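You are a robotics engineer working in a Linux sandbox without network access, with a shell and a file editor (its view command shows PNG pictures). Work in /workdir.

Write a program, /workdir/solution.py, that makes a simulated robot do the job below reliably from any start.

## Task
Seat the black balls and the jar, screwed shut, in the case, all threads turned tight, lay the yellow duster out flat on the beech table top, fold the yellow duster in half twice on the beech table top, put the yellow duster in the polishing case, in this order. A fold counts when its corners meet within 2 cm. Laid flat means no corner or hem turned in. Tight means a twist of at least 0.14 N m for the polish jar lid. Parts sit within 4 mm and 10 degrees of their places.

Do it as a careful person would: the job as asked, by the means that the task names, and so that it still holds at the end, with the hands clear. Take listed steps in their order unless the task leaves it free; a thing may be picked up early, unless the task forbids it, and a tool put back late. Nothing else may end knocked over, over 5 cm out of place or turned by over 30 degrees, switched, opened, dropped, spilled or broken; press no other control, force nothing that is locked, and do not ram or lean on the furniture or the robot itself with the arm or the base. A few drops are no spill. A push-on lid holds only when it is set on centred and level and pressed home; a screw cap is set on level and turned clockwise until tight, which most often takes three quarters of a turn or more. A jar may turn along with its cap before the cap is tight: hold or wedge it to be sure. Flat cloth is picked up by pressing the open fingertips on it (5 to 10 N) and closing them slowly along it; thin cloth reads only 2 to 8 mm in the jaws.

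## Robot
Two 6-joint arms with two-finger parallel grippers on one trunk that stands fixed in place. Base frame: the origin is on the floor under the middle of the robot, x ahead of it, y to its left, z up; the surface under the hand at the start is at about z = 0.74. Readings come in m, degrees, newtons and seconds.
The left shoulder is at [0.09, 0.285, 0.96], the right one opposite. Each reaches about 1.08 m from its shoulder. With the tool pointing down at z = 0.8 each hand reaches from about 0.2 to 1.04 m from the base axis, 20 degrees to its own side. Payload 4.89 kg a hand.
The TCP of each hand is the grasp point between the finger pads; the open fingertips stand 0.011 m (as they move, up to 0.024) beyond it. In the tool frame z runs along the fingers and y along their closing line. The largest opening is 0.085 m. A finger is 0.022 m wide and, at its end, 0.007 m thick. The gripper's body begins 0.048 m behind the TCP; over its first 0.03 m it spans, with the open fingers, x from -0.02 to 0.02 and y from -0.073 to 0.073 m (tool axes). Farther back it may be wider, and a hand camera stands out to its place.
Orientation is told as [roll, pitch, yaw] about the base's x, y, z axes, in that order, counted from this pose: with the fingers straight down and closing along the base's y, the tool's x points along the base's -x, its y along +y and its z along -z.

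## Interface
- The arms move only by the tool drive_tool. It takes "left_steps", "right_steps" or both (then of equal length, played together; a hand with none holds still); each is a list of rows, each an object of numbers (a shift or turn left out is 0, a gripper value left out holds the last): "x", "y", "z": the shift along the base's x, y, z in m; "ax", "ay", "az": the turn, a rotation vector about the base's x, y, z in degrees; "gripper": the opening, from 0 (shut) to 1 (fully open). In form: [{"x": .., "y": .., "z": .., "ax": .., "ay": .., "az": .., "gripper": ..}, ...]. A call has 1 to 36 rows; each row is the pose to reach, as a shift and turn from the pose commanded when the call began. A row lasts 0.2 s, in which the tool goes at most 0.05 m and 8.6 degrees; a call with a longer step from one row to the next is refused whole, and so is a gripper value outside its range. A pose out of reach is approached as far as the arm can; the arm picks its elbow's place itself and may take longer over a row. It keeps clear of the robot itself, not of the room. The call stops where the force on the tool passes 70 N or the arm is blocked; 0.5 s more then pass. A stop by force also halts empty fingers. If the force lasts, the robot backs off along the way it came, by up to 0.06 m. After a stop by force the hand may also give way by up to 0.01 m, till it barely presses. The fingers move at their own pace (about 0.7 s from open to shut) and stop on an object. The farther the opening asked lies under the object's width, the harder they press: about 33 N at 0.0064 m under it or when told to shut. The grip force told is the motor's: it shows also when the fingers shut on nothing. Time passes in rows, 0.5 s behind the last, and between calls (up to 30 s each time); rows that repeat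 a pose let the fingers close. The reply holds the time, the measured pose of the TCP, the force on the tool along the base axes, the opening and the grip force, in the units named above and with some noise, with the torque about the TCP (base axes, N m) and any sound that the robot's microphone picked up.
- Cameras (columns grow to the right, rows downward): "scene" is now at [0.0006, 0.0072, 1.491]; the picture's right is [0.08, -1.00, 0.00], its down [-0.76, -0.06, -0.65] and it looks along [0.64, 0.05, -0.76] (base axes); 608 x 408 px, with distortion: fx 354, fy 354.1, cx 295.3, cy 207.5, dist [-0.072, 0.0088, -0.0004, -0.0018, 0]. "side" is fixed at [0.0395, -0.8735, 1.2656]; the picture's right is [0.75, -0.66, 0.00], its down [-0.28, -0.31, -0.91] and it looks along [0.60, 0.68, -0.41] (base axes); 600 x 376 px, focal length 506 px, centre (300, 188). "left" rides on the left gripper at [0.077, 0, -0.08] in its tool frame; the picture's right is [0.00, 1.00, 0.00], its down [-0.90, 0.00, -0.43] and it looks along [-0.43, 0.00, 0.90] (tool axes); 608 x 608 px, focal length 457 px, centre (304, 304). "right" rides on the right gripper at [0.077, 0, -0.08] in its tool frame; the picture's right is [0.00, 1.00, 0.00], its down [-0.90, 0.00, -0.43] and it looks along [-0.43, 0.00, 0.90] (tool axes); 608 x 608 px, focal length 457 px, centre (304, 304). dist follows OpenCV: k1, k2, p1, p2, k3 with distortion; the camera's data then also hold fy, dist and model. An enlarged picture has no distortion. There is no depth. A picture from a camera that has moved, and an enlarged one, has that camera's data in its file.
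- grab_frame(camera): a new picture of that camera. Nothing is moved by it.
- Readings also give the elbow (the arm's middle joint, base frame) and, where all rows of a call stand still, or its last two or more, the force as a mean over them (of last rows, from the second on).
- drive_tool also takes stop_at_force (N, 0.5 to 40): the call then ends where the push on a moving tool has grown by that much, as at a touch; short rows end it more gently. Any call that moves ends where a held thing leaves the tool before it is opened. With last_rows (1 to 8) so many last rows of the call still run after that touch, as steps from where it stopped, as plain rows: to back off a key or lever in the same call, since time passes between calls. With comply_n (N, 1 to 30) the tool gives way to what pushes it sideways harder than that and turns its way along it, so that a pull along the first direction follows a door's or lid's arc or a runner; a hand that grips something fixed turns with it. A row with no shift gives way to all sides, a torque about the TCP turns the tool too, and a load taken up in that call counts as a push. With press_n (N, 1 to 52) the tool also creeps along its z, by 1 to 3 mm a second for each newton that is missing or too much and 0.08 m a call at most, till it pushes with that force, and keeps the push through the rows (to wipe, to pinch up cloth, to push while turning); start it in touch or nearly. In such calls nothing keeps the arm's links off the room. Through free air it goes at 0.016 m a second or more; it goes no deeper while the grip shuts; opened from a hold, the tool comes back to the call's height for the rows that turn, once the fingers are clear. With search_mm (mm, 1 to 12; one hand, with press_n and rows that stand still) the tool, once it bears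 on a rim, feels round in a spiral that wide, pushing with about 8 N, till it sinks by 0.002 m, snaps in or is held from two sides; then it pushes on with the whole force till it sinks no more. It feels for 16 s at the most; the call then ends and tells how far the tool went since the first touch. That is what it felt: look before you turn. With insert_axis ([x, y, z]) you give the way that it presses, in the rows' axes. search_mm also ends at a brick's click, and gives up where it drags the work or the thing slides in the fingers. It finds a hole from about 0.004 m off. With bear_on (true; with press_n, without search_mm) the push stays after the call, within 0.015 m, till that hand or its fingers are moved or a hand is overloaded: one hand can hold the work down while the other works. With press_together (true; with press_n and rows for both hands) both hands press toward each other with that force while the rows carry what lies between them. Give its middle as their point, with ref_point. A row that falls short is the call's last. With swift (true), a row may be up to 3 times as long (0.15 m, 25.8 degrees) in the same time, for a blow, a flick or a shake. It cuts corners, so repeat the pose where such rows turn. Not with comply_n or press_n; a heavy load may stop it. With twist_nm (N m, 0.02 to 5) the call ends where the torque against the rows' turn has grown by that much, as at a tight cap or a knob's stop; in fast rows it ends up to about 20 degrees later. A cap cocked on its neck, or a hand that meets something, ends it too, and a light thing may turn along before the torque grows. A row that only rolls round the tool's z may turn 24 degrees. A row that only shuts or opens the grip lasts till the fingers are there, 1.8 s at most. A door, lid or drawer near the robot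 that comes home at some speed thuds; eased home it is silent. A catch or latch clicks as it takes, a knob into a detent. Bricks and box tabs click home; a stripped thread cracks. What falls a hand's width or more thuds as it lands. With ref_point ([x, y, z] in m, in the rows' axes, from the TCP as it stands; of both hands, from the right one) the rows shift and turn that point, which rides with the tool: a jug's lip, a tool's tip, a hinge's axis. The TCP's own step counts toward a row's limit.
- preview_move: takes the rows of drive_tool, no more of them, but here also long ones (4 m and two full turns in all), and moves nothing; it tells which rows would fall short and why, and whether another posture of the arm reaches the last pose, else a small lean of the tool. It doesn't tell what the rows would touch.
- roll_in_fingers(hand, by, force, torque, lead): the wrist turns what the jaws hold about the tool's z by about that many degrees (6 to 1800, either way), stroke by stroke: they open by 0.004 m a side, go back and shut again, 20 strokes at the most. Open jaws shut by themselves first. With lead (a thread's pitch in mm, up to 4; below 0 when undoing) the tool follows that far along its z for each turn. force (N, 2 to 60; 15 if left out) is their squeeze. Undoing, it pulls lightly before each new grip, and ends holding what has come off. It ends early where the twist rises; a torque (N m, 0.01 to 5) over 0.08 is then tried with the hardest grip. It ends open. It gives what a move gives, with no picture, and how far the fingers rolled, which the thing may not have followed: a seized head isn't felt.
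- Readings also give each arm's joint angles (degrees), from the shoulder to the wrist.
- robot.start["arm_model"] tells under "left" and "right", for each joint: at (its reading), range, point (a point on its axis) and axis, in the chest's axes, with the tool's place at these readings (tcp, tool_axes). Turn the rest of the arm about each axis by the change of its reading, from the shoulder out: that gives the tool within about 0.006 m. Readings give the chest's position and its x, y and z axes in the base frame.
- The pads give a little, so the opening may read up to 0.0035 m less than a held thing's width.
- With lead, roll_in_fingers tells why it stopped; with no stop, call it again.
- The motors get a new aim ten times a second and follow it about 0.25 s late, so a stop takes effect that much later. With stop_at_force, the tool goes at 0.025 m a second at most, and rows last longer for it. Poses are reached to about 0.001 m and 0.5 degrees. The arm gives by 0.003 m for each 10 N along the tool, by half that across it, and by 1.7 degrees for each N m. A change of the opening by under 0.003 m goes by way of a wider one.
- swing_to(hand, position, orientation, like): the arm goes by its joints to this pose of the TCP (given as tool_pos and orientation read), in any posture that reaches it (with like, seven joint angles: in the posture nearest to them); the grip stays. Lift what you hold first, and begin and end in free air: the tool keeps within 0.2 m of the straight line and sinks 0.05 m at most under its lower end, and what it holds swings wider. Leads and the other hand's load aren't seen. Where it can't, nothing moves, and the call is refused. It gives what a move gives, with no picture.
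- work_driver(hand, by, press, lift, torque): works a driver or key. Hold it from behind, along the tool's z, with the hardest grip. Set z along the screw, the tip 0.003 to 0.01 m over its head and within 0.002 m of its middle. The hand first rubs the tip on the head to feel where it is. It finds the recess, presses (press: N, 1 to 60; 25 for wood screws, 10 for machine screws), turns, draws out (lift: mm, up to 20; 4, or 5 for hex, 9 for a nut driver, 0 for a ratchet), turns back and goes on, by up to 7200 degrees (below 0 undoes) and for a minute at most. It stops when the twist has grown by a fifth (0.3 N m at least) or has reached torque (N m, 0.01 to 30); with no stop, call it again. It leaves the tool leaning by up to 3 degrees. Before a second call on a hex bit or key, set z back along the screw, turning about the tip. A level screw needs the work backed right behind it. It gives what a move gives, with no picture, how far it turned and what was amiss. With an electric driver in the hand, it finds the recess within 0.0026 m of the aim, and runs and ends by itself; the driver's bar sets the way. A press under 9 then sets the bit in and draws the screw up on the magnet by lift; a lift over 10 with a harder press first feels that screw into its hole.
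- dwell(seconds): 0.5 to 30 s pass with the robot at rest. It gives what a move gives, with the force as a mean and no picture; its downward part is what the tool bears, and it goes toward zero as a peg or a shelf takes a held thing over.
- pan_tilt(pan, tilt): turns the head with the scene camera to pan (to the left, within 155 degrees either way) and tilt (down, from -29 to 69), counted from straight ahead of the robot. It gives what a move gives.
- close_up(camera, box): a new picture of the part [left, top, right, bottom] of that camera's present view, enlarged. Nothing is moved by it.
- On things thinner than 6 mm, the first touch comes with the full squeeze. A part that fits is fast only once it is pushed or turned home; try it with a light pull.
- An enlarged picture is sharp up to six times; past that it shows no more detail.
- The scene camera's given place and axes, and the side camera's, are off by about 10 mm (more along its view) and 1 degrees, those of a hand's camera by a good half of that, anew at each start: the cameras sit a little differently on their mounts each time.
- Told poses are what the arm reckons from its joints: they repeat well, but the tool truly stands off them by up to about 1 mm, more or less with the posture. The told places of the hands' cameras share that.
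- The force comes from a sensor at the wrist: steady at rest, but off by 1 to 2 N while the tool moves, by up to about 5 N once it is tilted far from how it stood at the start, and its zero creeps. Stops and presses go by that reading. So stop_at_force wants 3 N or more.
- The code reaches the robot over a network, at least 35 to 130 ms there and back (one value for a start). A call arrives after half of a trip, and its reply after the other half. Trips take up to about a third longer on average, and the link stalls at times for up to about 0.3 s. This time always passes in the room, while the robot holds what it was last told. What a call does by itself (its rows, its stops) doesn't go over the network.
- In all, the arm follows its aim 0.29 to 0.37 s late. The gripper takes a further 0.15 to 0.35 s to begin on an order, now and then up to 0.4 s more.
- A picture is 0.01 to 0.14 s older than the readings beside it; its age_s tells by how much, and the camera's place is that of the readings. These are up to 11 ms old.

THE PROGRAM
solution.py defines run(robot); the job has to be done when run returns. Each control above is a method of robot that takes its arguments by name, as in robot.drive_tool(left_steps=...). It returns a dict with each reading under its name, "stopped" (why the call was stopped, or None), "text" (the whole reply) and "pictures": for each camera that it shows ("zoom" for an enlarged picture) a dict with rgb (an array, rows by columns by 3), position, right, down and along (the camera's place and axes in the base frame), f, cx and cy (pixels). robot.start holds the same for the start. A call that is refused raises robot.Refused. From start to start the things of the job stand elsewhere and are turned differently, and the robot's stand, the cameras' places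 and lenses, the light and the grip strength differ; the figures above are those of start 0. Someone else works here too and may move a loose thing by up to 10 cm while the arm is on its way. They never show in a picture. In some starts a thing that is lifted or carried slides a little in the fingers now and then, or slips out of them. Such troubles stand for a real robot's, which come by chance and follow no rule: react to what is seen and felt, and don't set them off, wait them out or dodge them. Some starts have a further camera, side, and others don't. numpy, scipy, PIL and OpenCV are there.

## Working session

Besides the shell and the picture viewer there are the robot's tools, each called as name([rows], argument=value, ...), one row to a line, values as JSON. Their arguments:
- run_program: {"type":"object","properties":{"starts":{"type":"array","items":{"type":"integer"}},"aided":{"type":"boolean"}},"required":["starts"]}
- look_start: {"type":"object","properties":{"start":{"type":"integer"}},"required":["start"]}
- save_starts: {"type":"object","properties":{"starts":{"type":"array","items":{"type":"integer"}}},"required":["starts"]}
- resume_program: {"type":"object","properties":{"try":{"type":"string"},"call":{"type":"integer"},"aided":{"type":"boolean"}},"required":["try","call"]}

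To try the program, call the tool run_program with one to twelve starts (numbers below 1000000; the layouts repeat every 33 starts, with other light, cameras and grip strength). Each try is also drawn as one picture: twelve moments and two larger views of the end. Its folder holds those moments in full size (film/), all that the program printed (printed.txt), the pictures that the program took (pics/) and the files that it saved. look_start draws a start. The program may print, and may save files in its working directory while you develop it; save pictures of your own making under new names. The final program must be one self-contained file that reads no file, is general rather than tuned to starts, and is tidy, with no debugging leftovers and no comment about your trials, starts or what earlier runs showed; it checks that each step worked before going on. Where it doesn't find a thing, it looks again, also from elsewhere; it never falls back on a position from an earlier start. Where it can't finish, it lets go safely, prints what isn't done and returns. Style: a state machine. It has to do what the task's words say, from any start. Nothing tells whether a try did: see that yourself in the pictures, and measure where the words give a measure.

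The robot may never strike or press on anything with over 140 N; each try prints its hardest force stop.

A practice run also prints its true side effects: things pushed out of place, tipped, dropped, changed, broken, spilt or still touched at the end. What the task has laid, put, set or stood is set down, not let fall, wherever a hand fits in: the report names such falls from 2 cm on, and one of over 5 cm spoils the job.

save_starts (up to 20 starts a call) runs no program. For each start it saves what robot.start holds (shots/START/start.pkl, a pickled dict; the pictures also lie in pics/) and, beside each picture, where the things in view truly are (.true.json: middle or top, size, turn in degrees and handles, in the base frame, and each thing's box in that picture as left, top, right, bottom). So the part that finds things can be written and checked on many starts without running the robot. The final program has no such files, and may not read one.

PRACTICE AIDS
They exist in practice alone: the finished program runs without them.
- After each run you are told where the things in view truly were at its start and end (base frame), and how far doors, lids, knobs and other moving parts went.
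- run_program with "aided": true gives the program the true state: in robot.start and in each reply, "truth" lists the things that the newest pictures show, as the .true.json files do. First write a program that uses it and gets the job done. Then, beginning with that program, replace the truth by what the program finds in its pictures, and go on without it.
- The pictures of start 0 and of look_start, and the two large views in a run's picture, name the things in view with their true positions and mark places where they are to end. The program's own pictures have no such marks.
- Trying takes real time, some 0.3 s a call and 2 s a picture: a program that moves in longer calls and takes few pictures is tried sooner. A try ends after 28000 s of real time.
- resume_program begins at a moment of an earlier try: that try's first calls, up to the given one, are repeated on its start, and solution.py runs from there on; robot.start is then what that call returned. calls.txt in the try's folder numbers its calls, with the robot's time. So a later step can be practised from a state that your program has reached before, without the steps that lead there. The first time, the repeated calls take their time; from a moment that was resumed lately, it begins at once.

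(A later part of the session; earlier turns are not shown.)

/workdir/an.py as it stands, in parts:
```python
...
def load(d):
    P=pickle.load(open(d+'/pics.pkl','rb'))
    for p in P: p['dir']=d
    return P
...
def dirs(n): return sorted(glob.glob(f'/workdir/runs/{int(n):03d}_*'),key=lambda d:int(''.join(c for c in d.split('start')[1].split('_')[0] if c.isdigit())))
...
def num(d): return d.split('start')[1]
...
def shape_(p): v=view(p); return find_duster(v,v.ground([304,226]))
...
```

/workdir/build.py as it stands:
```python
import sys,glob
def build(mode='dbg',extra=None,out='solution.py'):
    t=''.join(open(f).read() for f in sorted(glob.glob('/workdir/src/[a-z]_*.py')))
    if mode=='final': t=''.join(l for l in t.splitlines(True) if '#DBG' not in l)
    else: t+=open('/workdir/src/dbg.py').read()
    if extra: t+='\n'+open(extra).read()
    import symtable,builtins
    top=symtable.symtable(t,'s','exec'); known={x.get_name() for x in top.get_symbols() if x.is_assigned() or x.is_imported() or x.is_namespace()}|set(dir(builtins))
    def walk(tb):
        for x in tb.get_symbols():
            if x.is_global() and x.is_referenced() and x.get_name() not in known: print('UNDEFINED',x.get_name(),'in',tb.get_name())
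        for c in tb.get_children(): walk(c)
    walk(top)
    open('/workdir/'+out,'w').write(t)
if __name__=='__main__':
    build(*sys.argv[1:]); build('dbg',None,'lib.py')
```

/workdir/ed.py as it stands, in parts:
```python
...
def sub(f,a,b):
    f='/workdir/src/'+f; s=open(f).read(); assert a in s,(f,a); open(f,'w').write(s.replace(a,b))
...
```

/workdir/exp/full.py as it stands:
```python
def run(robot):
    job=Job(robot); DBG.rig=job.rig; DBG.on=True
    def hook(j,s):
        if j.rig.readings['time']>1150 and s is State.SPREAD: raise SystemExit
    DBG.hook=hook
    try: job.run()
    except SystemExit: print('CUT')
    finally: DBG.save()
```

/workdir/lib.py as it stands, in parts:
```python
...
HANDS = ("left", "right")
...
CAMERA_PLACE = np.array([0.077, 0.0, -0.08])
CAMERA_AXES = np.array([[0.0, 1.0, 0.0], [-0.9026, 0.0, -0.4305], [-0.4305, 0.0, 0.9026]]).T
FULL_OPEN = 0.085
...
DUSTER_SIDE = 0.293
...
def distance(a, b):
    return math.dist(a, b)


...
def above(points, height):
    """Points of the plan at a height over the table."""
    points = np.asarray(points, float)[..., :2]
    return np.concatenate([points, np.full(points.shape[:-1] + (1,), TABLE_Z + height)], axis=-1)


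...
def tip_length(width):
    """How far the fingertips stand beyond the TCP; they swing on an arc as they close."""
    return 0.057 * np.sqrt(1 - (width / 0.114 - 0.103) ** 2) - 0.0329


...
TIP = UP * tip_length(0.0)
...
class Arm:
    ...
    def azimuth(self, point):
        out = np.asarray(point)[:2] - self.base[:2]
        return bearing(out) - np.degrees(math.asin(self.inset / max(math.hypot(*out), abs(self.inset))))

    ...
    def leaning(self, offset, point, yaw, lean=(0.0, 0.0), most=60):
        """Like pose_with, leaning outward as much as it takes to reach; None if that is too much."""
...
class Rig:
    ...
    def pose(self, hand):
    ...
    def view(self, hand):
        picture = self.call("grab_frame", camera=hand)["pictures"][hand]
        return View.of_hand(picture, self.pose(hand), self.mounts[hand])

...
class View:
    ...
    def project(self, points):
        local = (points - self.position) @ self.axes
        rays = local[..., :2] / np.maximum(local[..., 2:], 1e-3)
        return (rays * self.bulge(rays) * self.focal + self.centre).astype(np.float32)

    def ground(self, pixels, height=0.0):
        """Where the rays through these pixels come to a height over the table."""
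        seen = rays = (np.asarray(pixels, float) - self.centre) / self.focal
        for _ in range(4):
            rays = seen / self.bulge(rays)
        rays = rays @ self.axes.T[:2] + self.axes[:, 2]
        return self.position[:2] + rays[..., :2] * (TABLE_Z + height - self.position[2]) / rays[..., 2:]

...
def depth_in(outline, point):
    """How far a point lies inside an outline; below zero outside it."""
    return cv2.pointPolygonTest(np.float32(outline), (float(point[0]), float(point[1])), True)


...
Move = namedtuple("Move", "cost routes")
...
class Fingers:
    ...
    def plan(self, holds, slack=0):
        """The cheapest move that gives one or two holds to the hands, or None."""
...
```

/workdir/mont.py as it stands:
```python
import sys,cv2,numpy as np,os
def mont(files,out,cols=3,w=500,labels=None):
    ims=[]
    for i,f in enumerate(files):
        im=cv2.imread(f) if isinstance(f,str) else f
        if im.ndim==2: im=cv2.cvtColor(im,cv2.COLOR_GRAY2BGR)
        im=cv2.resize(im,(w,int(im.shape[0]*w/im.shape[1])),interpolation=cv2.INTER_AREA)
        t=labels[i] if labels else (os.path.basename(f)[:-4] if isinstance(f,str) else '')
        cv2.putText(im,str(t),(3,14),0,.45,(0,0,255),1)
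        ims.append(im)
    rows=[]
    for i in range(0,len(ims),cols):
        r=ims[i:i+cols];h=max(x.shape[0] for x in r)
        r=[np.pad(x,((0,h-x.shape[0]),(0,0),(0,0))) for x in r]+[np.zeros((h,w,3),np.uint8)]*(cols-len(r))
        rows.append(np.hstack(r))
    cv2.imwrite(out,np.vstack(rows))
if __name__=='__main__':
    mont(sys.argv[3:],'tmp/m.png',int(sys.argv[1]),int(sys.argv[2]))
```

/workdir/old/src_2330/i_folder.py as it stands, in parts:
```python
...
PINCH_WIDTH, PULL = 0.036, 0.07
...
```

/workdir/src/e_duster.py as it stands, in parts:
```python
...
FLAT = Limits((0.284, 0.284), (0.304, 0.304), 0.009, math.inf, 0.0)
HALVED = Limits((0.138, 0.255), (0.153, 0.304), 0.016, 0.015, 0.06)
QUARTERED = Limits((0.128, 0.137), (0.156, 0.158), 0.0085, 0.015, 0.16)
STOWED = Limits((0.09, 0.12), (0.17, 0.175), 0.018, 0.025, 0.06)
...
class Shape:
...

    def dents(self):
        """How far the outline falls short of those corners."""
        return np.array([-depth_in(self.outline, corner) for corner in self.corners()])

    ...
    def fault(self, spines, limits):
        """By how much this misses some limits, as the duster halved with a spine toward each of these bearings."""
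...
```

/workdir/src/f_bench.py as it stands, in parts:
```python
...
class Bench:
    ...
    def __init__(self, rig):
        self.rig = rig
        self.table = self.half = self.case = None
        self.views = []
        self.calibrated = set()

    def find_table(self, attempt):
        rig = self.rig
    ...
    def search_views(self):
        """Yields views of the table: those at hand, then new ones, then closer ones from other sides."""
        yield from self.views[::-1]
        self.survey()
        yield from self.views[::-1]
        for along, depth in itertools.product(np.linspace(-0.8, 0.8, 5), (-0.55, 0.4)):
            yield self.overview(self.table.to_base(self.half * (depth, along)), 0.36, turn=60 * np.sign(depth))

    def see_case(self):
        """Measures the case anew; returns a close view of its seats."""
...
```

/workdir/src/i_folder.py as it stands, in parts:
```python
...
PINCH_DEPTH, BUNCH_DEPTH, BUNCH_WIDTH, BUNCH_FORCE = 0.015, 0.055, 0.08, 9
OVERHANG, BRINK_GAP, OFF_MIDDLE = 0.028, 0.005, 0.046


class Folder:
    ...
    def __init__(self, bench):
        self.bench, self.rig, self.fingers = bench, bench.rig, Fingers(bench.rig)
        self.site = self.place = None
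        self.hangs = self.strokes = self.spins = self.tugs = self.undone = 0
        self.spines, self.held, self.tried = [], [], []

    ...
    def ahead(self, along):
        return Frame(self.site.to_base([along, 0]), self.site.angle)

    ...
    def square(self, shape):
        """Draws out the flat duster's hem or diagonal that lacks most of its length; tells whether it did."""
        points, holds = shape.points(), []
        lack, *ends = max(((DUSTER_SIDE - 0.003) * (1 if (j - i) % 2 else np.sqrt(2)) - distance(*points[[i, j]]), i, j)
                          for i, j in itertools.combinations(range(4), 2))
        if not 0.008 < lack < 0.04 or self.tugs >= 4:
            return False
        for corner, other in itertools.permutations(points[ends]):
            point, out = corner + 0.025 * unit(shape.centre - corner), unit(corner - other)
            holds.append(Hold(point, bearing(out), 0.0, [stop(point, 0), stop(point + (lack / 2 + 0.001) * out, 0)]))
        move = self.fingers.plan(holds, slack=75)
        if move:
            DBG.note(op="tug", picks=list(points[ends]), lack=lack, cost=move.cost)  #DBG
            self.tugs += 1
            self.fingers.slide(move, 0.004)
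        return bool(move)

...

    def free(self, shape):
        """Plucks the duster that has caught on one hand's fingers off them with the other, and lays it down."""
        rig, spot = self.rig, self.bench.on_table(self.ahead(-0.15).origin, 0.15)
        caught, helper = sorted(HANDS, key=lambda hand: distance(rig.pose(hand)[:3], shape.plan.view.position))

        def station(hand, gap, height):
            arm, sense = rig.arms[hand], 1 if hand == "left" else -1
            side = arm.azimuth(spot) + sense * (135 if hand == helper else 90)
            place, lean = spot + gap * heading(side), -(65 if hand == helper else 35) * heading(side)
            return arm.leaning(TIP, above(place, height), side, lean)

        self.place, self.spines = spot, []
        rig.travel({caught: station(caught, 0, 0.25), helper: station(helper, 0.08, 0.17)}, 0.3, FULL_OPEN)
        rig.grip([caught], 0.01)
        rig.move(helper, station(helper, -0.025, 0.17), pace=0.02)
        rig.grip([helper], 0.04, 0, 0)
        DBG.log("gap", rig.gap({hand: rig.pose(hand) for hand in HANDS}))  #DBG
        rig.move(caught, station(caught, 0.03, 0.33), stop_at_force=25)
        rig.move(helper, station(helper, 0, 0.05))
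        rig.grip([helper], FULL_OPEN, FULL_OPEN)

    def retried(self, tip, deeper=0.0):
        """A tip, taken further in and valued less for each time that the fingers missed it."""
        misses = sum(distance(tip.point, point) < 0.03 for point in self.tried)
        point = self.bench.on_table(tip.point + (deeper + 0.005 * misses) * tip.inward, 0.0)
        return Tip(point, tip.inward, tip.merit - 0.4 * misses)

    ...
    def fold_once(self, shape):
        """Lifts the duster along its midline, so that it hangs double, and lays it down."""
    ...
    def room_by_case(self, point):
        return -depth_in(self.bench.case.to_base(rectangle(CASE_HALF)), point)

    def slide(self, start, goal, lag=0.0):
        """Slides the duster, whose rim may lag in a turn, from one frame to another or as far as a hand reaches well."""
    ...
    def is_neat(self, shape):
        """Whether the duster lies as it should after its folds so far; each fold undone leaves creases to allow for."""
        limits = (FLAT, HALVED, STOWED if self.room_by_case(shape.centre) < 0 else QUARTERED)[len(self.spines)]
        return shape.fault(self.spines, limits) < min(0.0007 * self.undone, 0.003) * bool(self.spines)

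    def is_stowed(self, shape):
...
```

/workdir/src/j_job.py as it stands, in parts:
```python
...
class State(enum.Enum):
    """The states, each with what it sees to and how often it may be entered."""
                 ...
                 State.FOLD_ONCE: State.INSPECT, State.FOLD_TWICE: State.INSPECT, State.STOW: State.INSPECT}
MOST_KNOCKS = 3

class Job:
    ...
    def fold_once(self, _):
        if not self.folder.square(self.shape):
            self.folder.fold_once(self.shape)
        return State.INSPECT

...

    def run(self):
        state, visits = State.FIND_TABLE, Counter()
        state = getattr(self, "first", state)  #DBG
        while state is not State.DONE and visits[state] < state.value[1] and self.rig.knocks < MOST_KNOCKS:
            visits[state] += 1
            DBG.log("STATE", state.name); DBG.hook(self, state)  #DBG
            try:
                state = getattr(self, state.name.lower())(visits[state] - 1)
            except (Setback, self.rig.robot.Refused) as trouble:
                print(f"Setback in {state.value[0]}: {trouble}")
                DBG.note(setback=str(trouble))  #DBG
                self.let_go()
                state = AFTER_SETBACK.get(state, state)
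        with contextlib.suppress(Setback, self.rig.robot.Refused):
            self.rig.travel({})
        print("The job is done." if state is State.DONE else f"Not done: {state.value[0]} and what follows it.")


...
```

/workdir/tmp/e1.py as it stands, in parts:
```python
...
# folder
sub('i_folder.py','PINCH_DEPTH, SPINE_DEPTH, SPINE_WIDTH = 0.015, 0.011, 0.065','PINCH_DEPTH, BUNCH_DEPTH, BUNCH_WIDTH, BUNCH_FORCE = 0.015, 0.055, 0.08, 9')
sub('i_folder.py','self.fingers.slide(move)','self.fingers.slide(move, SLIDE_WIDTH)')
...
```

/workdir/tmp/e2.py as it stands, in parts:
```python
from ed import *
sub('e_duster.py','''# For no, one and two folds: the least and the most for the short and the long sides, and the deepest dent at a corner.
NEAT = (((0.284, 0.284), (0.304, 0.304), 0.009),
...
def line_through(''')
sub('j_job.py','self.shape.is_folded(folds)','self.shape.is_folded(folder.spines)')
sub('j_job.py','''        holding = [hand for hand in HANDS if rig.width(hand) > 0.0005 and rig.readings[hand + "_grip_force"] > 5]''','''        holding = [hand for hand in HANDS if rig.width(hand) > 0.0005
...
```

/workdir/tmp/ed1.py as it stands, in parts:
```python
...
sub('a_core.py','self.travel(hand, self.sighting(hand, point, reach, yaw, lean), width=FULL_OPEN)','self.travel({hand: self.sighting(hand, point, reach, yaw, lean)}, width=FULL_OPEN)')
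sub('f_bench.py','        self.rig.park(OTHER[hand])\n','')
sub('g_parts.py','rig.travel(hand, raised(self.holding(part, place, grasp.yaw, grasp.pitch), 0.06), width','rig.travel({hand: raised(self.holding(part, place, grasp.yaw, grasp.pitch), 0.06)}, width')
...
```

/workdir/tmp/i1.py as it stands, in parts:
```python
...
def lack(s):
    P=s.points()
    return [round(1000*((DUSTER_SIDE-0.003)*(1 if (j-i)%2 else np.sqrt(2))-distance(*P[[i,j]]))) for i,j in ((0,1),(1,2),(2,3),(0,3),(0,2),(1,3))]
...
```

```bash
cd /workdir && cat > tmp/e.py <<'E'
from ed import *
sub('e_duster.py','''    def dents(self):''','''    def lack(self):
        """The most that a hem or diagonal of the unfolded duster lacks of its length, and the ends of that one."""
        points = self.points()
        lack, *ends = max(((DUSTER_SIDE - 0.003) * np.sqrt(2 - (j - i) % 2) - distance(points[i], points[j]), i, j)
                          for i, j in itertools.combinations(range(4), 2))
        return lack, points[ends]

    def dents(self):''')
sub('i_folder.py','''        points, holds = shape.points(), []
        lack, *ends = max(((DUSTER_SIDE - 0.003) * (1 if (j - i) % 2 else np.sqrt(2)) - distance(*points[[i, j]]), i, j)
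                          for i, j in itertools.combinations(range(4), 2))
        if not 0.008 < lack < 0.04 or self.tugs >= 4:
            return False
        for corner, other in itertools.permutations(points[ends]):''','''        (lack, ends), holds = shape.lack(), []
        if not MOST_LACK < lack < 0.04 or self.tugs >= 3:
            return False
        for corner, other in itertools.permutations(ends):''')
sub('i_folder.py','picks=list(points[ends])','picks=list(ends)')
sub('i_folder.py','''            self.tugs += 1
''','''            self.tugs, self.all_tugs = self.tugs + 1, self.all_tugs + 1
''')
sub('i_folder.py','self.tugs = self.undone = 0','self.tugs = self.all_tugs = self.undone = 0')
sub('i_folder.py','''OVERHANG, BRINK_GAP, OFF_MIDDLE = 0.028, 0.005, 0.046
''','''OVERHANG, BRINK_GAP, OFF_MIDDLE = 0.028, 0.005, 0.046
MOST_LACK = 0.008
''')
sub('i_folder.py','''        """Whether the duster lies as it should after its folds so far; each fold undone leaves creases to allow for."""
        limits = (FLAT, HALVED, STOWED if self.room_by_case(shape.centre) < 0 else QUARTERED)[len(self.spines)]
        return shape.fault(self.spines, limits) < min(0.0007 * self.undone, 0.003) * bool(self.spines)
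''','''        """Whether the duster lies as it should after its folds so far; much handling leaves creases to allow for."""
        if not self.spines:
            return shape.fault([], FLAT) < 0 and shape.lack()[0] < MOST_LACK + min(0.0004 * self.all_tugs, 0.006)
        limits = HALVED if len(self.spines) == 1 else STOWED if self.room_by_case(shape.centre) < 0 else QUARTERED
        return shape.fault(self.spines, limits) < min(0.0007 * self.undone, 0.003)
''')
sub('j_job.py','''        if not self.folder.square(self.shape):
            self.folder.fold_once(self.shape)
''','''        self.folder.fold_once(self.shape)
''')
t=open('src/i_folder.py').read()
a=t.index('    def free(self, shape):'); b=t.index('    def retried(')
t=t[:a]+'''    def free(self, shape):
        """Wipes the fingertips on which the duster has caught along the table."""
        hand = min(HANDS, key=lambda hand: distance(self.rig.pose(hand)[:3], shape.plan.view.position))
        arm = self.rig.arms[hand]
        self.place, self.spines = self.ahead(-0.04).origin, []
        route = [arm.leaning(TIP, above(self.ahead(along).origin, 0), arm.azimuth(self.place)) for along in (-0.1, 0)]
        self.fingers.slide(Move(0, {hand: route}) if route[1] is not None else None, PINCH_WIDTH)

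'''+t[b:]
open('src/i_folder.py','w').write(t)
sub('f_bench.py','''        self.calibrated = set()
''','''        self.calibrated = set()
        self.vain_searches = 0
''')
sub('f_bench.py','''0.36, turn=60 * np.sign(depth))
''','''0.36, turn=60 * np.sign(depth))
        self.vain_searches += 1
''')
sub('j_job.py','MOST_KNOCKS = 3','MOST_KNOCKS, MOST_VAIN_SEARCHES = 3, 6')
sub('j_job.py','''    def run(self):
        state, visits = State.FIND_TABLE, Counter()''','''    def is_hopeless(self):
        return self.rig.knocks >= MOST_KNOCKS or self.bench.vain_searches >= MOST_VAIN_SEARCHES

    def run(self):
        state, visits = State.FIND_TABLE, Counter()''')
sub('j_job.py','and self.rig.knocks < MOST_KNOCKS:','and not self.is_hopeless():')
E
python3 - < tmp/e.py && python3 build.py dbg exp/full.py && cat tmp/d.py | head -40 && python3 - < tmp/d.py | tail -20; cat src/d_parts.py src/c_find.py src/b_view.py
```

```text
from an import *
from mock import Mock
import time,lib
class FP:
    def __init__(s,C):
        s.scale=.001; s.corner=C.mean(0)-.25; st=np.arange(500); s.points=s.corner+np.stack(np.meshgrid(st,st),-1)*.001; s.light=s.red=s.seen=np.zeros((500,500))
    to_cells=Plan.to_cells; inside=Plan.inside
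for s in (0,31,10,17,23,13,20,6,3):
    k=lib._K[s]; ang=-45*(s==10); tb=Frame(k[2:],ang); cs=tb.to_base([-.03,-.315])
    rig=Rig(Mock(s));b=Bench(rig);f=Folder(b);b.table=tb;b.half=np.array([.287,.595]);b.case=Frame(cs,ang);rig.facing=ang
    f.site=f.choose_site();f.place=f.site.origin;C=f.site.to_base(rectangle(.146));o=[s,tb.to_local(f.site.origin).round(2),f.site.angle-ang]; f.held=[]
    seat=np.r_[b.case.to_base(POCKET_AT),.055]; arm=rig.arms['right']; o.append('lid %s'%Packer(b).least_pitch(arm,LID,(np.r_[cs,0],0),(seat,arm.azimuth(seat)+9)))
    T=[Tip(c,unit(f.place-c),1) for c in C]
    for nm,i,j in(('L',0,1),('R',2,3),('F',3,0),('N',1,2)):
        t=time.time(); m=f.hang_plan([T[i],T[j]]); o.append(nm+(':%.1f'%m.cost+str([(round(wrap(r[-1][3]+90-f.site.angle,180)),round(np.linalg.norm(r[-1][4:]))) for r in m.routes.values()]).replace(' ','') if m else '-')+'(%.0fs)'%(time.time()-t))
    def do(g,C):
        DBG.seen={}; f.place=C.mean(0)
        try: g(Shape(resampled(C,.001),FP(C)))
        except Setback as e: o.append(str(e))
        o.append('%s:%.1f'%(DBG.seen.get('op'),DBG.seen.get('cost') or 0)); return DBG.seen.get('op')
    do(f.spread,C); do(f.spread,C-f.site.axes[0]*.02); f.hangs=99; do(f.spread,Frame(k[:2],20).to_base(rectangle(.06)))
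    do(f.fold_once,C); br=f.choose_brink(); m=f.turn_over_plan(br,.265,f.spines[0]+wrap(br.angle+90-f.spines[0],180)); o+=[tb.to_local(br.origin).round(2),list(m.routes),round(m.cost,3)]
    while do(f.fold_twice,Frame(f.place,f.spines[0]).to_base(rectangle(np.array([.073,.146]))))=='slide' and len(o)<24: pass
    while do(f.stow,Frame(f.place,f.spines[1]).to_base(rectangle(.073)))=='slide' and len(o)<26: pass
    print(*o)
0 [-0.09  0.06] 0.0 lid 0 L:3.3[(25,0),(20,0)](2s) R:1.4[(-20,10),(20,0)](1s) F:0.2[(-20,0),(20,0)](1s) N-(0s) pair:0.2 pair:1.4 single:0.1 fold1:0.4 [-0.1  0.6] ['left'] -70 slide:0.0 fold2:0.0 slide:0.0 stow:0.0
31 [-0.09  0.  ] 0.0 lid 18 L-(1s) R:5.8[(-5,42),(-10,0)](2s) F:3.1[(-20,28),(20,2)](1s) N-(0s) pair:3.1 slide:0.0 single:0.7 fold1:2.2 [-0.18  0.6 ] ['left'] -63 slide:0.0 fold2:0.0 slide:0.0 stow:0.0
10 [-0.04  0.18] 60.0 lid 0 L-(0s) R-(1s) F:2.4[(-20,0),(20,26)](1s) N-(0s) pair:2.4 slide:0.0 single:1.7 fold1:3.1 [-0.29  0.22] ['right'] -70 slide:0.0 fold2:0.0 slide:0.0 stow:0.0
17 [-0.09  0.06] 0.0 lid 0 L:0.8[(-20,0),(20,0)](1s) R:1.4[(-20,0),(20,10)](1s) F:0.1[(-20,0),(20,0)](1s) N-(0s) pair:0.1 pair:0.8 single:0.1 fold1:0.3 [-0.1  0.6] ['left'] -70 slide:0.0 fold2:0.0 slide:0.0 stow:0.0
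23 [-0.09  0.06] 0.0 lid 0 L-(2s) R:1.3[(-20,10),(20,0)](1s) F:0.2[(-20,0),(20,0)](0s) N-(0s) pair:0.2 pair:1.3 single:0.1 fold1:0.6 [-0.1  0.6] ['left'] -70 slide:0.0 fold2:0.0 slide:0.0 stow:0.0
13 [-0.09  0.12] 0.0 lid 0 L:5.6[(25,10),(20,20)](2s) R:5.6[(-20,20),(-25,10)](2s) F:0.2[(-20,0),(20,0)](1s) N-(0s) pair:0.2 slide:0.0 single:0.4 fold1:1.4 [-0.1  0.6] ['left'] -70 slide:0.0 fold2:0.0 slide:0.0 stow:0.0
20 [-0.09  0.  ] 0.0 lid 8 L-(1s) R:2.9[(-20,12),(5,10)](2s) F:1.3[(-20,12),(20,0)](1s) N-(0s) pair:1.3 slide:0.0 single:0.2 fold1:1.6 [-0.18  0.6 ] ['left'] -70 slide:0.0 fold2:0.0 slide:0.0 stow:0.0
6 [-0.09  0.06] 0.0 lid 0 L:1.2[(-5,0),(20,0)](1s) R:1.5[(-20,0),(20,10)](1s) F:0.1[(-20,0),(20,0)](1s) N-(0s) pair:0.1 pair:1.2 single:0.0 fold1:0.3 [-0.1  0.6] ['left'] -70 slide:0.0 fold2:0.0 slide:0.0 stow:0.0
3 [-0.09  0.02] 0.0 lid 0 L:4.3[(25,0),(20,10)](2s) R:2.6[(-20,10),(5,0)](1s) F:0.2[(-20,0),(20,0)](2s) N-(0s) pair:0.2 slide:0.0 single:0.0 fold1:0.8 [-0.1  0.6] ['left'] -70 slide:0.0 fold2:0.0 slide:0.0 stow:0.0


# ---------------------------------------------------------------- the case and the parts in pictures

def hexagon(centre, flats, corner_bearing):
    return ring(centre, flats / np.sqrt(3), 6, corner_bearing)


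def case_rims():
    """Points along the case's outer edge and its tray's rim, and the ways outward from them."""
    figures = rectangle(CASE_HALF), TRAY_AT + rectangle(TRAY_HALF)
    marks = [(point, heading(bearing(b - a) + 90)) for figure in figures
             for a, b in zip(figure, np.roll(figure, 1, axis=0))
             for point in np.linspace(a, b, int(distance(a, b) / 0.003))[1:-1]]
    return np.moveaxis(marks, 1, 0)


RIM_POINTS, RIM_OUTWARD = case_rims()


def rim_contrast(view, case, spread):
    """How much lighter the picture is just outside the case's rims than just inside them."""
    outer, inner = (above(case.to_base(RIM_POINTS + side * RIM_OUTWARD), CASE_HEIGHT) for side in (spread, -spread))
    shown = view.shows(outer)
    step = np.log((view.sample(outer) + 8) / (view.sample(inner) + 8))
    return np.tanh(np.maximum(step[shown], 0) / 0.6).sum() / max(shown.sum(), 100)


def fit_case(view, case):
    """The case's frame near a rough one, and how clearly its rims show there."""
    def moved(change):
        return Frame(case.origin + change[:2] / 1000, case.angle + change[2] / 2)

    change, grid = np.zeros(3), np.mgrid[-4:5, -4:5, -1.6:1.7:0.8].reshape(3, -1).T
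    for step, spread in ((3, 0.002), (1, 0.0007)):
        change = max(change + step * grid, key=lambda trial: rim_contrast(view, moved(trial), spread + 0.0005))
        simplex = change + np.vstack([np.zeros(3), np.eye(3)]) * spread * 600
        change = minimize(lambda trial: -rim_contrast(view, moved(trial), spread), change, method="Nelder-Mead",
                          options={"initial_simplex": simplex, "xatol": 0.05, "fatol": 0.001}).x
    return moved(change), rim_contrast(view, moved(change), 0.0012)


def find_case(view, table):
    """The case's frame, with x toward its pocket, if a view shows all of it; else None."""
    plan = Plan(view, table.origin, 0.7, 0.002, CASE_HEIGHT)
    walnut = plan.seen & (plan.light < -0.55) & (abs(plan.red - 0.14) < 0.16) & (abs(plan.yellow + 0.02) < 0.18)
    for outline in plan.blobs(walnut, speck=0.014, crack=0.006):
        box, half = box_around(outline, table.angle)
        if abs(np.sort(half)[::-1] - CASE_HALF).max() < 0.015:
            lengthwise = box.angle + 90 * (half[1] > half[0])
            case, clarity = max((fit_case(view, Frame(box.origin, wrap(lengthwise + turn))) for turn in (0, 180)),
                                key=lambda fit: fit[1])
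            DBG.log("case", case.origin, case.angle, clarity)  #DBG
            if clarity > 0.33:
                return case
    return None


def ball_mask(plan):
    ground = ndimage.grey_closing(plan.light, size=int(0.02 / plan.scale))
    black = (plan.light < -0.8) & (plan.red + plan.yellow < -0.2) & (plan.red > -0.5)
    return ndimage.binary_fill_holes(black | (ground > -0.5) & (plan.light < ground - 0.7))


def polish_mask(plan):
    return (plan.light > -1.7) & (abs(plan.red - 0.04) < 0.125) & (plan.yellow < -0.15)


def glaze_mask(plan):
    return (plan.light > -0.7) & (plan.yellow < -0.15)


def lid_mask(plan):
    return plan.red > 0.33


# A part is found by a round mark of one colour: its mask, its radius, and how high over the part's foot it lies.
# The fingers take the part where it has this width, with their tips at this height over its foot.
# Seated, its foot is at this height and its mark shows within this play of the seat.
Part = namedtuple("Part", "name mask radius mark height width tips seated play")
BALL = Part("ball", ball_mask, 0.0057, 0.007, 2 * BALL_RADIUS, 2 * BALL_RADIUS, 0.0018, 0.0156, 0.0045)
JAR = Part("jar", polish_mask, POLISH_RADIUS, JAR_HEIGHT, JAR_HEIGHT, JAR_FLATS, 0.019, 0.005, 0.0035)
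FALLEN_JAR = Part("fallen jar", glaze_mask, 0.027, JAR_FLATS / 2, JAR_FLATS, 0.047, 0.012, 0.0, 0.0)
LID = Part("lid", lid_mask, LID_RADIUS, 0.0105, LID_HEIGHT, 2 * LID_RADIUS, 0.0025, 0.045, 0.006)


def find_marks(view, part, centre, half, foot=0.0):
    """The places, nearest the centre first, where a view shows such a part, if its foot is at this height."""
    plan = Plan(view, centre, half, min(half / 250, 0.001), foot + part.mark)
    places = []
    for outline in plan.blobs(plan.seen & part.mask(plan), speck=0.5 * part.radius, crack=0.002):
        size = np.sqrt(area(outline) / np.pi)
        place = centroid(outline)
        spokes = np.linalg.norm(outline - place, axis=1)
        if 0.7 < size / part.radius < 1.35 and spokes.min() > 0.55 * spokes.max():
            around = ring(place, 1.15 * size + 0.001)
            walled = plan.at((plan.red < -0.08) & (plan.light > -1.5), around).mean() > 0.25
            if plan.at(plan.seen, around).all() and (walled or part is not JAR):
                places.append(place)
    return sorted(places, key=lambda place: distance(place, centre[:2]))


def on_rest(view, place):
    """Whether a ball lies on the green rest."""
    plan = Plan(view, place, 0.03, 0.001, BALL_RADIUS)
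    return plan.at(plan.red < -0.55, ring(place, 0.012)).mean() > 0.5


def jar_agreement(plan, height, *solids):
    """How well some convex solids, each given by its corners, cover what is pale in a plan drawn at this height."""
    covered = [plan.inside(hull(plan.view.ground(plan.view.project(solid), height))) for solid in solids]
    return np.clip(-(plan.yellow[np.any(covered, axis=0)] + 0.12) / 0.08, -1, 1).sum()


def jar_corner(view, place):
    """The bearing of one of the six corners of the standing jar."""
    height = place[2] + JAR_SHOULDER
    plan = Plan(view, place, 0.05, 0.0003, height)
    bodies = (np.vstack([above(hexagon(place, JAR_FLATS, angle), level) for level in (place[2], height)])
              for angle in range(60))
    agreements = [jar_agreement(plan, height, body) for body in bodies]
    return float(np.argmax(ndimage.gaussian_filter1d(agreements, 2.0, mode="wrap")))


def fallen_jar_frame(view, place):
    """The middle of the body of the jar that lies on a flat, with x toward its neck."""
    height = place[2] + JAR_FLATS / 2
    plan = Plan(view, place, 0.06, 0.0005, height)
    body = np.array([(x, *point) for x in (0, JAR_SHOULDER) for point in hexagon((0, 0), JAR_FLATS, 0)])
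    neck = np.array([(x, *point) for x in (0, JAR_HEIGHT) for point in ring((0, 0), NECK_RADIUS)])

    def placed(trial):
        return Frame(place[:2] + trial[:2] / 3000, trial[2])

    def misfit(trial):
        return -jar_agreement(plan, height, *(np.c_[placed(trial).to_base(solid[:, :2] - (JAR_SHOULDER / 2, 0)),
                                                    TABLE_Z + height + solid[:, 2]] for solid in (body, neck)))

    simplexes = (np.vstack([np.zeros(3), 12 * np.eye(3)]) + angle * UP for angle in range(0, 360, 30))
    fits = [minimize(misfit, simplex[0], method="Nelder-Mead", options={"initial_simplex": simplex, "maxfev": 100})
            for simplex in simplexes]
    return placed(min(fits, key=lambda fit: fit.fun).x)


def slide_between(before, after, rim, search=30):
    """By how many pixels a held part, with this rim in the first view, has moved in the second."""
    first, second = (np.float32(np.pad(tones(view.rgb) * (0.15, 1, 1), [(search, search)] * 2 + [(0, 0)], "edge"))
                     for view in (before, after))
    left, top, width, height = cv2.boundingRect(before.project(rim))
    fit = cv2.matchTemplate(second[top:, left:][:height + 2 * search, :width + 2 * search],
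                            first[top + search:, left + search:][:height, :width], cv2.TM_CCOEFF_NORMED)
    DBG.log("slide", np.subtract(cv2.minMaxLoc(fit)[3], search), fit.max())  #DBG
    return distance(cv2.minMaxLoc(fit)[3], (search, search))

# ---------------------------------------------------------------- camera mounts and the table

def wood_grain(view, centre):
    plan = Plan(view, centre, 0.24, 0.0008)
    grain = cv2.GaussianBlur(plan.light, (0, 0), 0.8) - cv2.GaussianBlur(plan.light, (0, 0), 6)
    bare = cv2.morphologyEx((plan.wood() & (plan.red < 0.08)).astype(np.uint8), cv2.MORPH_CLOSE, plan.disc(0.008))
    return plan, grain, cv2.erode(bare, np.ones((41, 41), np.uint8))


def grain_matches(first, second, search, half=16):
    """The pixels at which two views show the same marks in the wood."""
    (plan, grain, bare), (other_plan, other_grain, other_bare) = first, second
    edge = half + search
    shared = np.pad((bare & other_bare)[edge:-edge, edge:-edge], edge)
    marks = cv2.goodFeaturesToTrack(grain, 50, 0.03, 15, mask=shared, blockSize=11)
    pairs = []
    for u, v in [] if marks is None else marks[:, 0].astype(int):
        fit = cv2.matchTemplate(other_grain[v - edge:v + edge + 1, u - edge:u + edge + 1],
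                                grain[v - half:v + half + 1, u - half:u + half + 1], cv2.TM_CCOEFF_NORMED)
        _, peak, _, (a, b) = cv2.minMaxLoc(fit)
        if peak > 0.65 and min(a, b) > 0 and max(a, b) < 2 * search:
            before, after = np.array([fit[b, a - 1], fit[b - 1, a]]), np.array([fit[b, a + 1], fit[b + 1, a]])
            fraction = (before - after) / (before + after - 2 * peak - 1e-6) / 2
            pairs.append([(u, v), fraction + (u + a - search, v + b - search)])
    points = above(plan.to_base(np.reshape(pairs, (-1, 2, 2))), 0.0)
    return plan.view.project(points[:, 0]), other_plan.view.project(points[:, 1])


def find_mount(shots, centre):
    """The shift and turn of a hand camera that make its pictures of the table agree, or None."""
    mount = np.zeros(6)
    for search in (36, 10, 5):
        grains = [wood_grain(View.of_hand(picture, pose, mount), centre) for picture, pose in shots]
        matches = [(i, j, *grain_matches(grains[i], grains[j], search))
                   for i, j in itertools.combinations(range(len(shots)), 2)]

        def misfit(trial):
            views = [View.of_hand(picture, pose, trial) for picture, pose in shots]
            return np.concatenate([(views[i].ground(a) - views[j].ground(b)).ravel() for i, j, a, b in matches]
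                                  + [0.02 * trial]) * 1000

        for tolerance in (3.0, 0.5):
            mount = least_squares(misfit, mount, loss="cauchy", f_scale=tolerance, x_scale=0.01).x
    errors = abs(misfit(mount))
    DBG.log("mount", mount, len(errors), np.median(errors))  #DBG
    return mount if (errors < 0.6).sum() > max(80, 0.6 * len(errors)) else None


def find_table(views):
    """The frame (x away from the robot) and half sizes of as much table top as the views show, or None."""
    plans = [Plan(view, (0.5, 0.0), 1.2, 0.004) for view in views]
    blobs = plans[0].blobs(np.any([plan.wood() for plan in plans], axis=0), speck=0.05)
    blobs = [blob for blob in blobs if area(blob) > 0.015 and cdist(blob[::4], blobs[0][::4]).min() < 0.25]
    if sum(map(area, blobs)) < 0.2:
        return None
    outline = hull(np.vstack(blobs))
    frame, half = box_around(outline, bearing(centroid(outline)))
    if half[0] > half[1]:
        frame, half = box_around(outline, frame.angle + 90 * np.sign(frame.axes[1] @ frame.origin))
    return frame, half - 0.005


# ---------------------------------------------------------------- pictures

class View:
    """A picture with the place and lens of its camera."""

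    def __init__(self, picture, position=None, axes=None):
        self.picture, self.rgb = picture, picture["rgb"]
        self.position = np.array(picture["position"]) if position is None else position
        self.axes = np.c_[picture["right"], picture["down"], picture["along"]] if axes is None else axes
        self.focal = np.array([picture["f"], picture.get("fy", picture["f"])])
        self.centre = np.array([picture["cx"], picture["cy"]]) - 0.5
        self.radial = np.array(picture.get("dist", (0.0, 0.0)))[:2]

    @classmethod
    def of_hand(cls, picture, pose, mount):
        axes = tool_axes(pose) @ CAMERA_AXES @ Rotation.from_rotvec(mount[3:]).as_matrix()
        return cls(picture, place_of(CAMERA_PLACE + mount[:3], pose), axes)

    def bulge(self, rays):
        square = np.minimum((rays ** 2).sum(axis=-1, keepdims=True), 2.0)
        return 1 + self.radial[0] * square + self.radial[1] * square ** 2

    def project(self, points):
        local = (points - self.position) @ self.axes
        rays = local[..., :2] / np.maximum(local[..., 2:], 1e-3)
        return (rays * self.bulge(rays) * self.focal + self.centre).astype(np.float32)

    def ground(self, pixels, height=0.0):
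        """Where the rays through these pixels come to a height over the table."""
        seen = rays = (np.asarray(pixels, float) - self.centre) / self.focal
        for _ in range(4):
            rays = seen / self.bulge(rays)
        rays = rays @ self.axes.T[:2] + self.axes[:, 2]
        return self.position[:2] + rays[..., :2] * (TABLE_Z + height - self.position[2]) / rays[..., 2:]

    def shows(self, points):
        pixels = self.project(points)
        return ((pixels >= 0) & (pixels <= np.array(self.rgb.shape[1::-1]) - 1)).all(axis=-1)

    def sample(self, points):
        """The picture's green at a list of points in space."""
        return ndimage.map_coordinates(self.rgb[..., 1], self.project(points).T[::-1], order=1, output=np.float32)


class Plan:
    """A view redrawn to scale as seen from above, with its colours told relative to the table's wood."""

    def __init__(self, view, centre, half, scale, height=0.0):
        self.view, self.scale, self.corner = view, scale, np.asarray(centre)[:2] - half
        steps = np.arange(int(2 * half / scale))
        self.points = self.to_base(np.stack(np.meshgrid(steps, steps), axis=-1))
        pixels = view.project(above(self.points, height))
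        self.seen = ((pixels >= 0) & (pixels <= np.array(view.rgb.shape[1::-1]) - 1)).all(axis=-1)
        self.rgb = cv2.remap(view.rgb, pixels, None, cv2.INTER_LINEAR, borderMode=cv2.BORDER_REPLICATE)
        self.light, self.red, self.yellow = np.moveaxis(tones(self.rgb) - wood_tone(view.rgb), -1, 0)

    def to_base(self, cells):
        return self.corner + np.asarray(cells) * self.scale

    def to_cells(self, points):
        return np.round((np.asarray(points)[..., :2] - self.corner) / self.scale).astype(np.int32)

    def inside(self, polygon):
        return cv2.fillPoly(np.zeros(self.seen.shape, np.uint8), [self.to_cells(polygon)], 1) > 0

    def at(self, image, points):
        cells = np.clip(self.to_cells(points), 0, len(image) - 1)
        return image[cells[..., 1], cells[..., 0]]

    def disc(self, size):
        cells = int(size / self.scale) // 2 * 2 + 1
        return cv2.getStructuringElement(cv2.MORPH_ELLIPSE, (cells, cells))

    def blobs(self, mask, speck=0.0, crack=0.0):
        """The outlines of a mask's patches, largest first, with cracks closed and specks left out."""
        mask = cv2.morphologyEx(mask.astype(np.uint8), cv2.MORPH_CLOSE, self.disc(crack))
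        mask = cv2.morphologyEx(mask, cv2.MORPH_OPEN, self.disc(speck))
        contours = cv2.findContours(mask, cv2.RETR_EXTERNAL, cv2.CHAIN_APPROX_NONE)[0]
        outlines = [self.to_base(contour[:, 0]) for contour in contours if cv2.contourArea(contour) > 0]
        return sorted(outlines, key=area, reverse=True)

    def wood(self):
        return self.seen & (self.light > -0.6) & (abs(self.red) < 0.13) & (abs(self.yellow - 0.02) < 0.22)


def tones(rgb):
    """Logarithms of green, of red over green and of green over blue."""
    red, green, blue = np.moveaxis(np.log(cv2.GaussianBlur(rgb.astype(np.float32), (0, 0), 0.8) + 8), -1, 0)
    return np.stack([green, red - green, green - blue], axis=-1)


def wood_tone(rgb):
    """The tones of the light, warm wood in a picture, whatever the camera's exposure and cast."""
    values = tones(rgb)[::3, ::3].reshape(-1, 3)
    light, red, yellow = values.T
    warm = values[(red > 0.02) & (red < 0.42) & (yellow > 0.17) & (yellow < 0.68) & (yellow > red) & (light > 4.4)]
    if len(warm) < 50:
        return np.array([5.15, 0.21, 0.37], np.float32)
    return np.median(warm[warm[:, 0] > np.percentile(warm[:, 0], 95) - 0.4], axis=0)


def area(outline):
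    return cv2.contourArea(np.float32(outline))


def centroid(outline):
    moments = cv2.moments(np.float32(outline) * 1000)
    return np.array([moments["m10"], moments["m01"]]) / moments["m00"] / 1000


def resampled(outline, step):
    closed = np.vstack([outline, outline[:1]])
    run = np.r_[0, np.cumsum(np.linalg.norm(np.diff(closed, axis=0), axis=1))]
    marks = np.arange(0, run[-1], step)
    return np.c_[np.interp(marks, run, closed[:, 0]), np.interp(marks, run, closed[:, 1])]


def hull(points):
    return cv2.convexHull(np.float32(points))[:, 0].astype(float)


def depth_in(outline, point):
    """How far a point lies inside an outline; below zero outside it."""
    return cv2.pointPolygonTest(np.float32(outline), (float(point[0]), float(point[1])), True)


def box_around(outline, towards):
    """The frame and half sizes of the least rectangle round an outline, with its x axis nearest a bearing."""
    centre, _, angle = cv2.minAreaRect(np.float32(outline) * 1000)
    frame = Frame(np.array(centre) / 1000, towards + wrap(angle - towards, 90))
    return frame, abs(frame.to_local(outline)).max(axis=0)
```

```bash
cd /workdir && cat > tmp/i2.py <<'E'
from an import *
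R=[]
for n in (58,):
  for d in dirs(n):
    for p in load(d):
        if p['tag']=='duster':
            s=shape_(p)
            if not s: continue
            view_=s.plan.view
            tips = np.array([(0, side * FULL_OPEN / 2, tip_length(FULL_OPEN)) for side in (1, -1)])
            px = view_.project(view_.position + (tips - CAMERA_PLACE) @ CAMERA_AXES @ view_.axes.T)
            R.append((round(max(depth_in(s.outline,q) for q in view_.ground(px)),3),num(d),p['n']))
print(len(R),sorted(R)[::-1][:14])
E
python3 - < tmp/i2.py; cp -r src old/src_0540; python3 build.py dbg exp/full.py
```

```text
234 [(0.003, '208', 302), (-0.103, '220', 222), (-0.106, '200', 245), (-0.109, '205', 289), (-0.113, '202', 266), (-0.114, '200', 444), (-0.115, '200', 425), (-0.115, '198', 329), (-0.116, '220', 424), (-0.116, '200', 274), (-0.116, '200', 216), (-0.118, '220', 272), (-0.118, '220', 232), (-0.118, '205', 319)]
```

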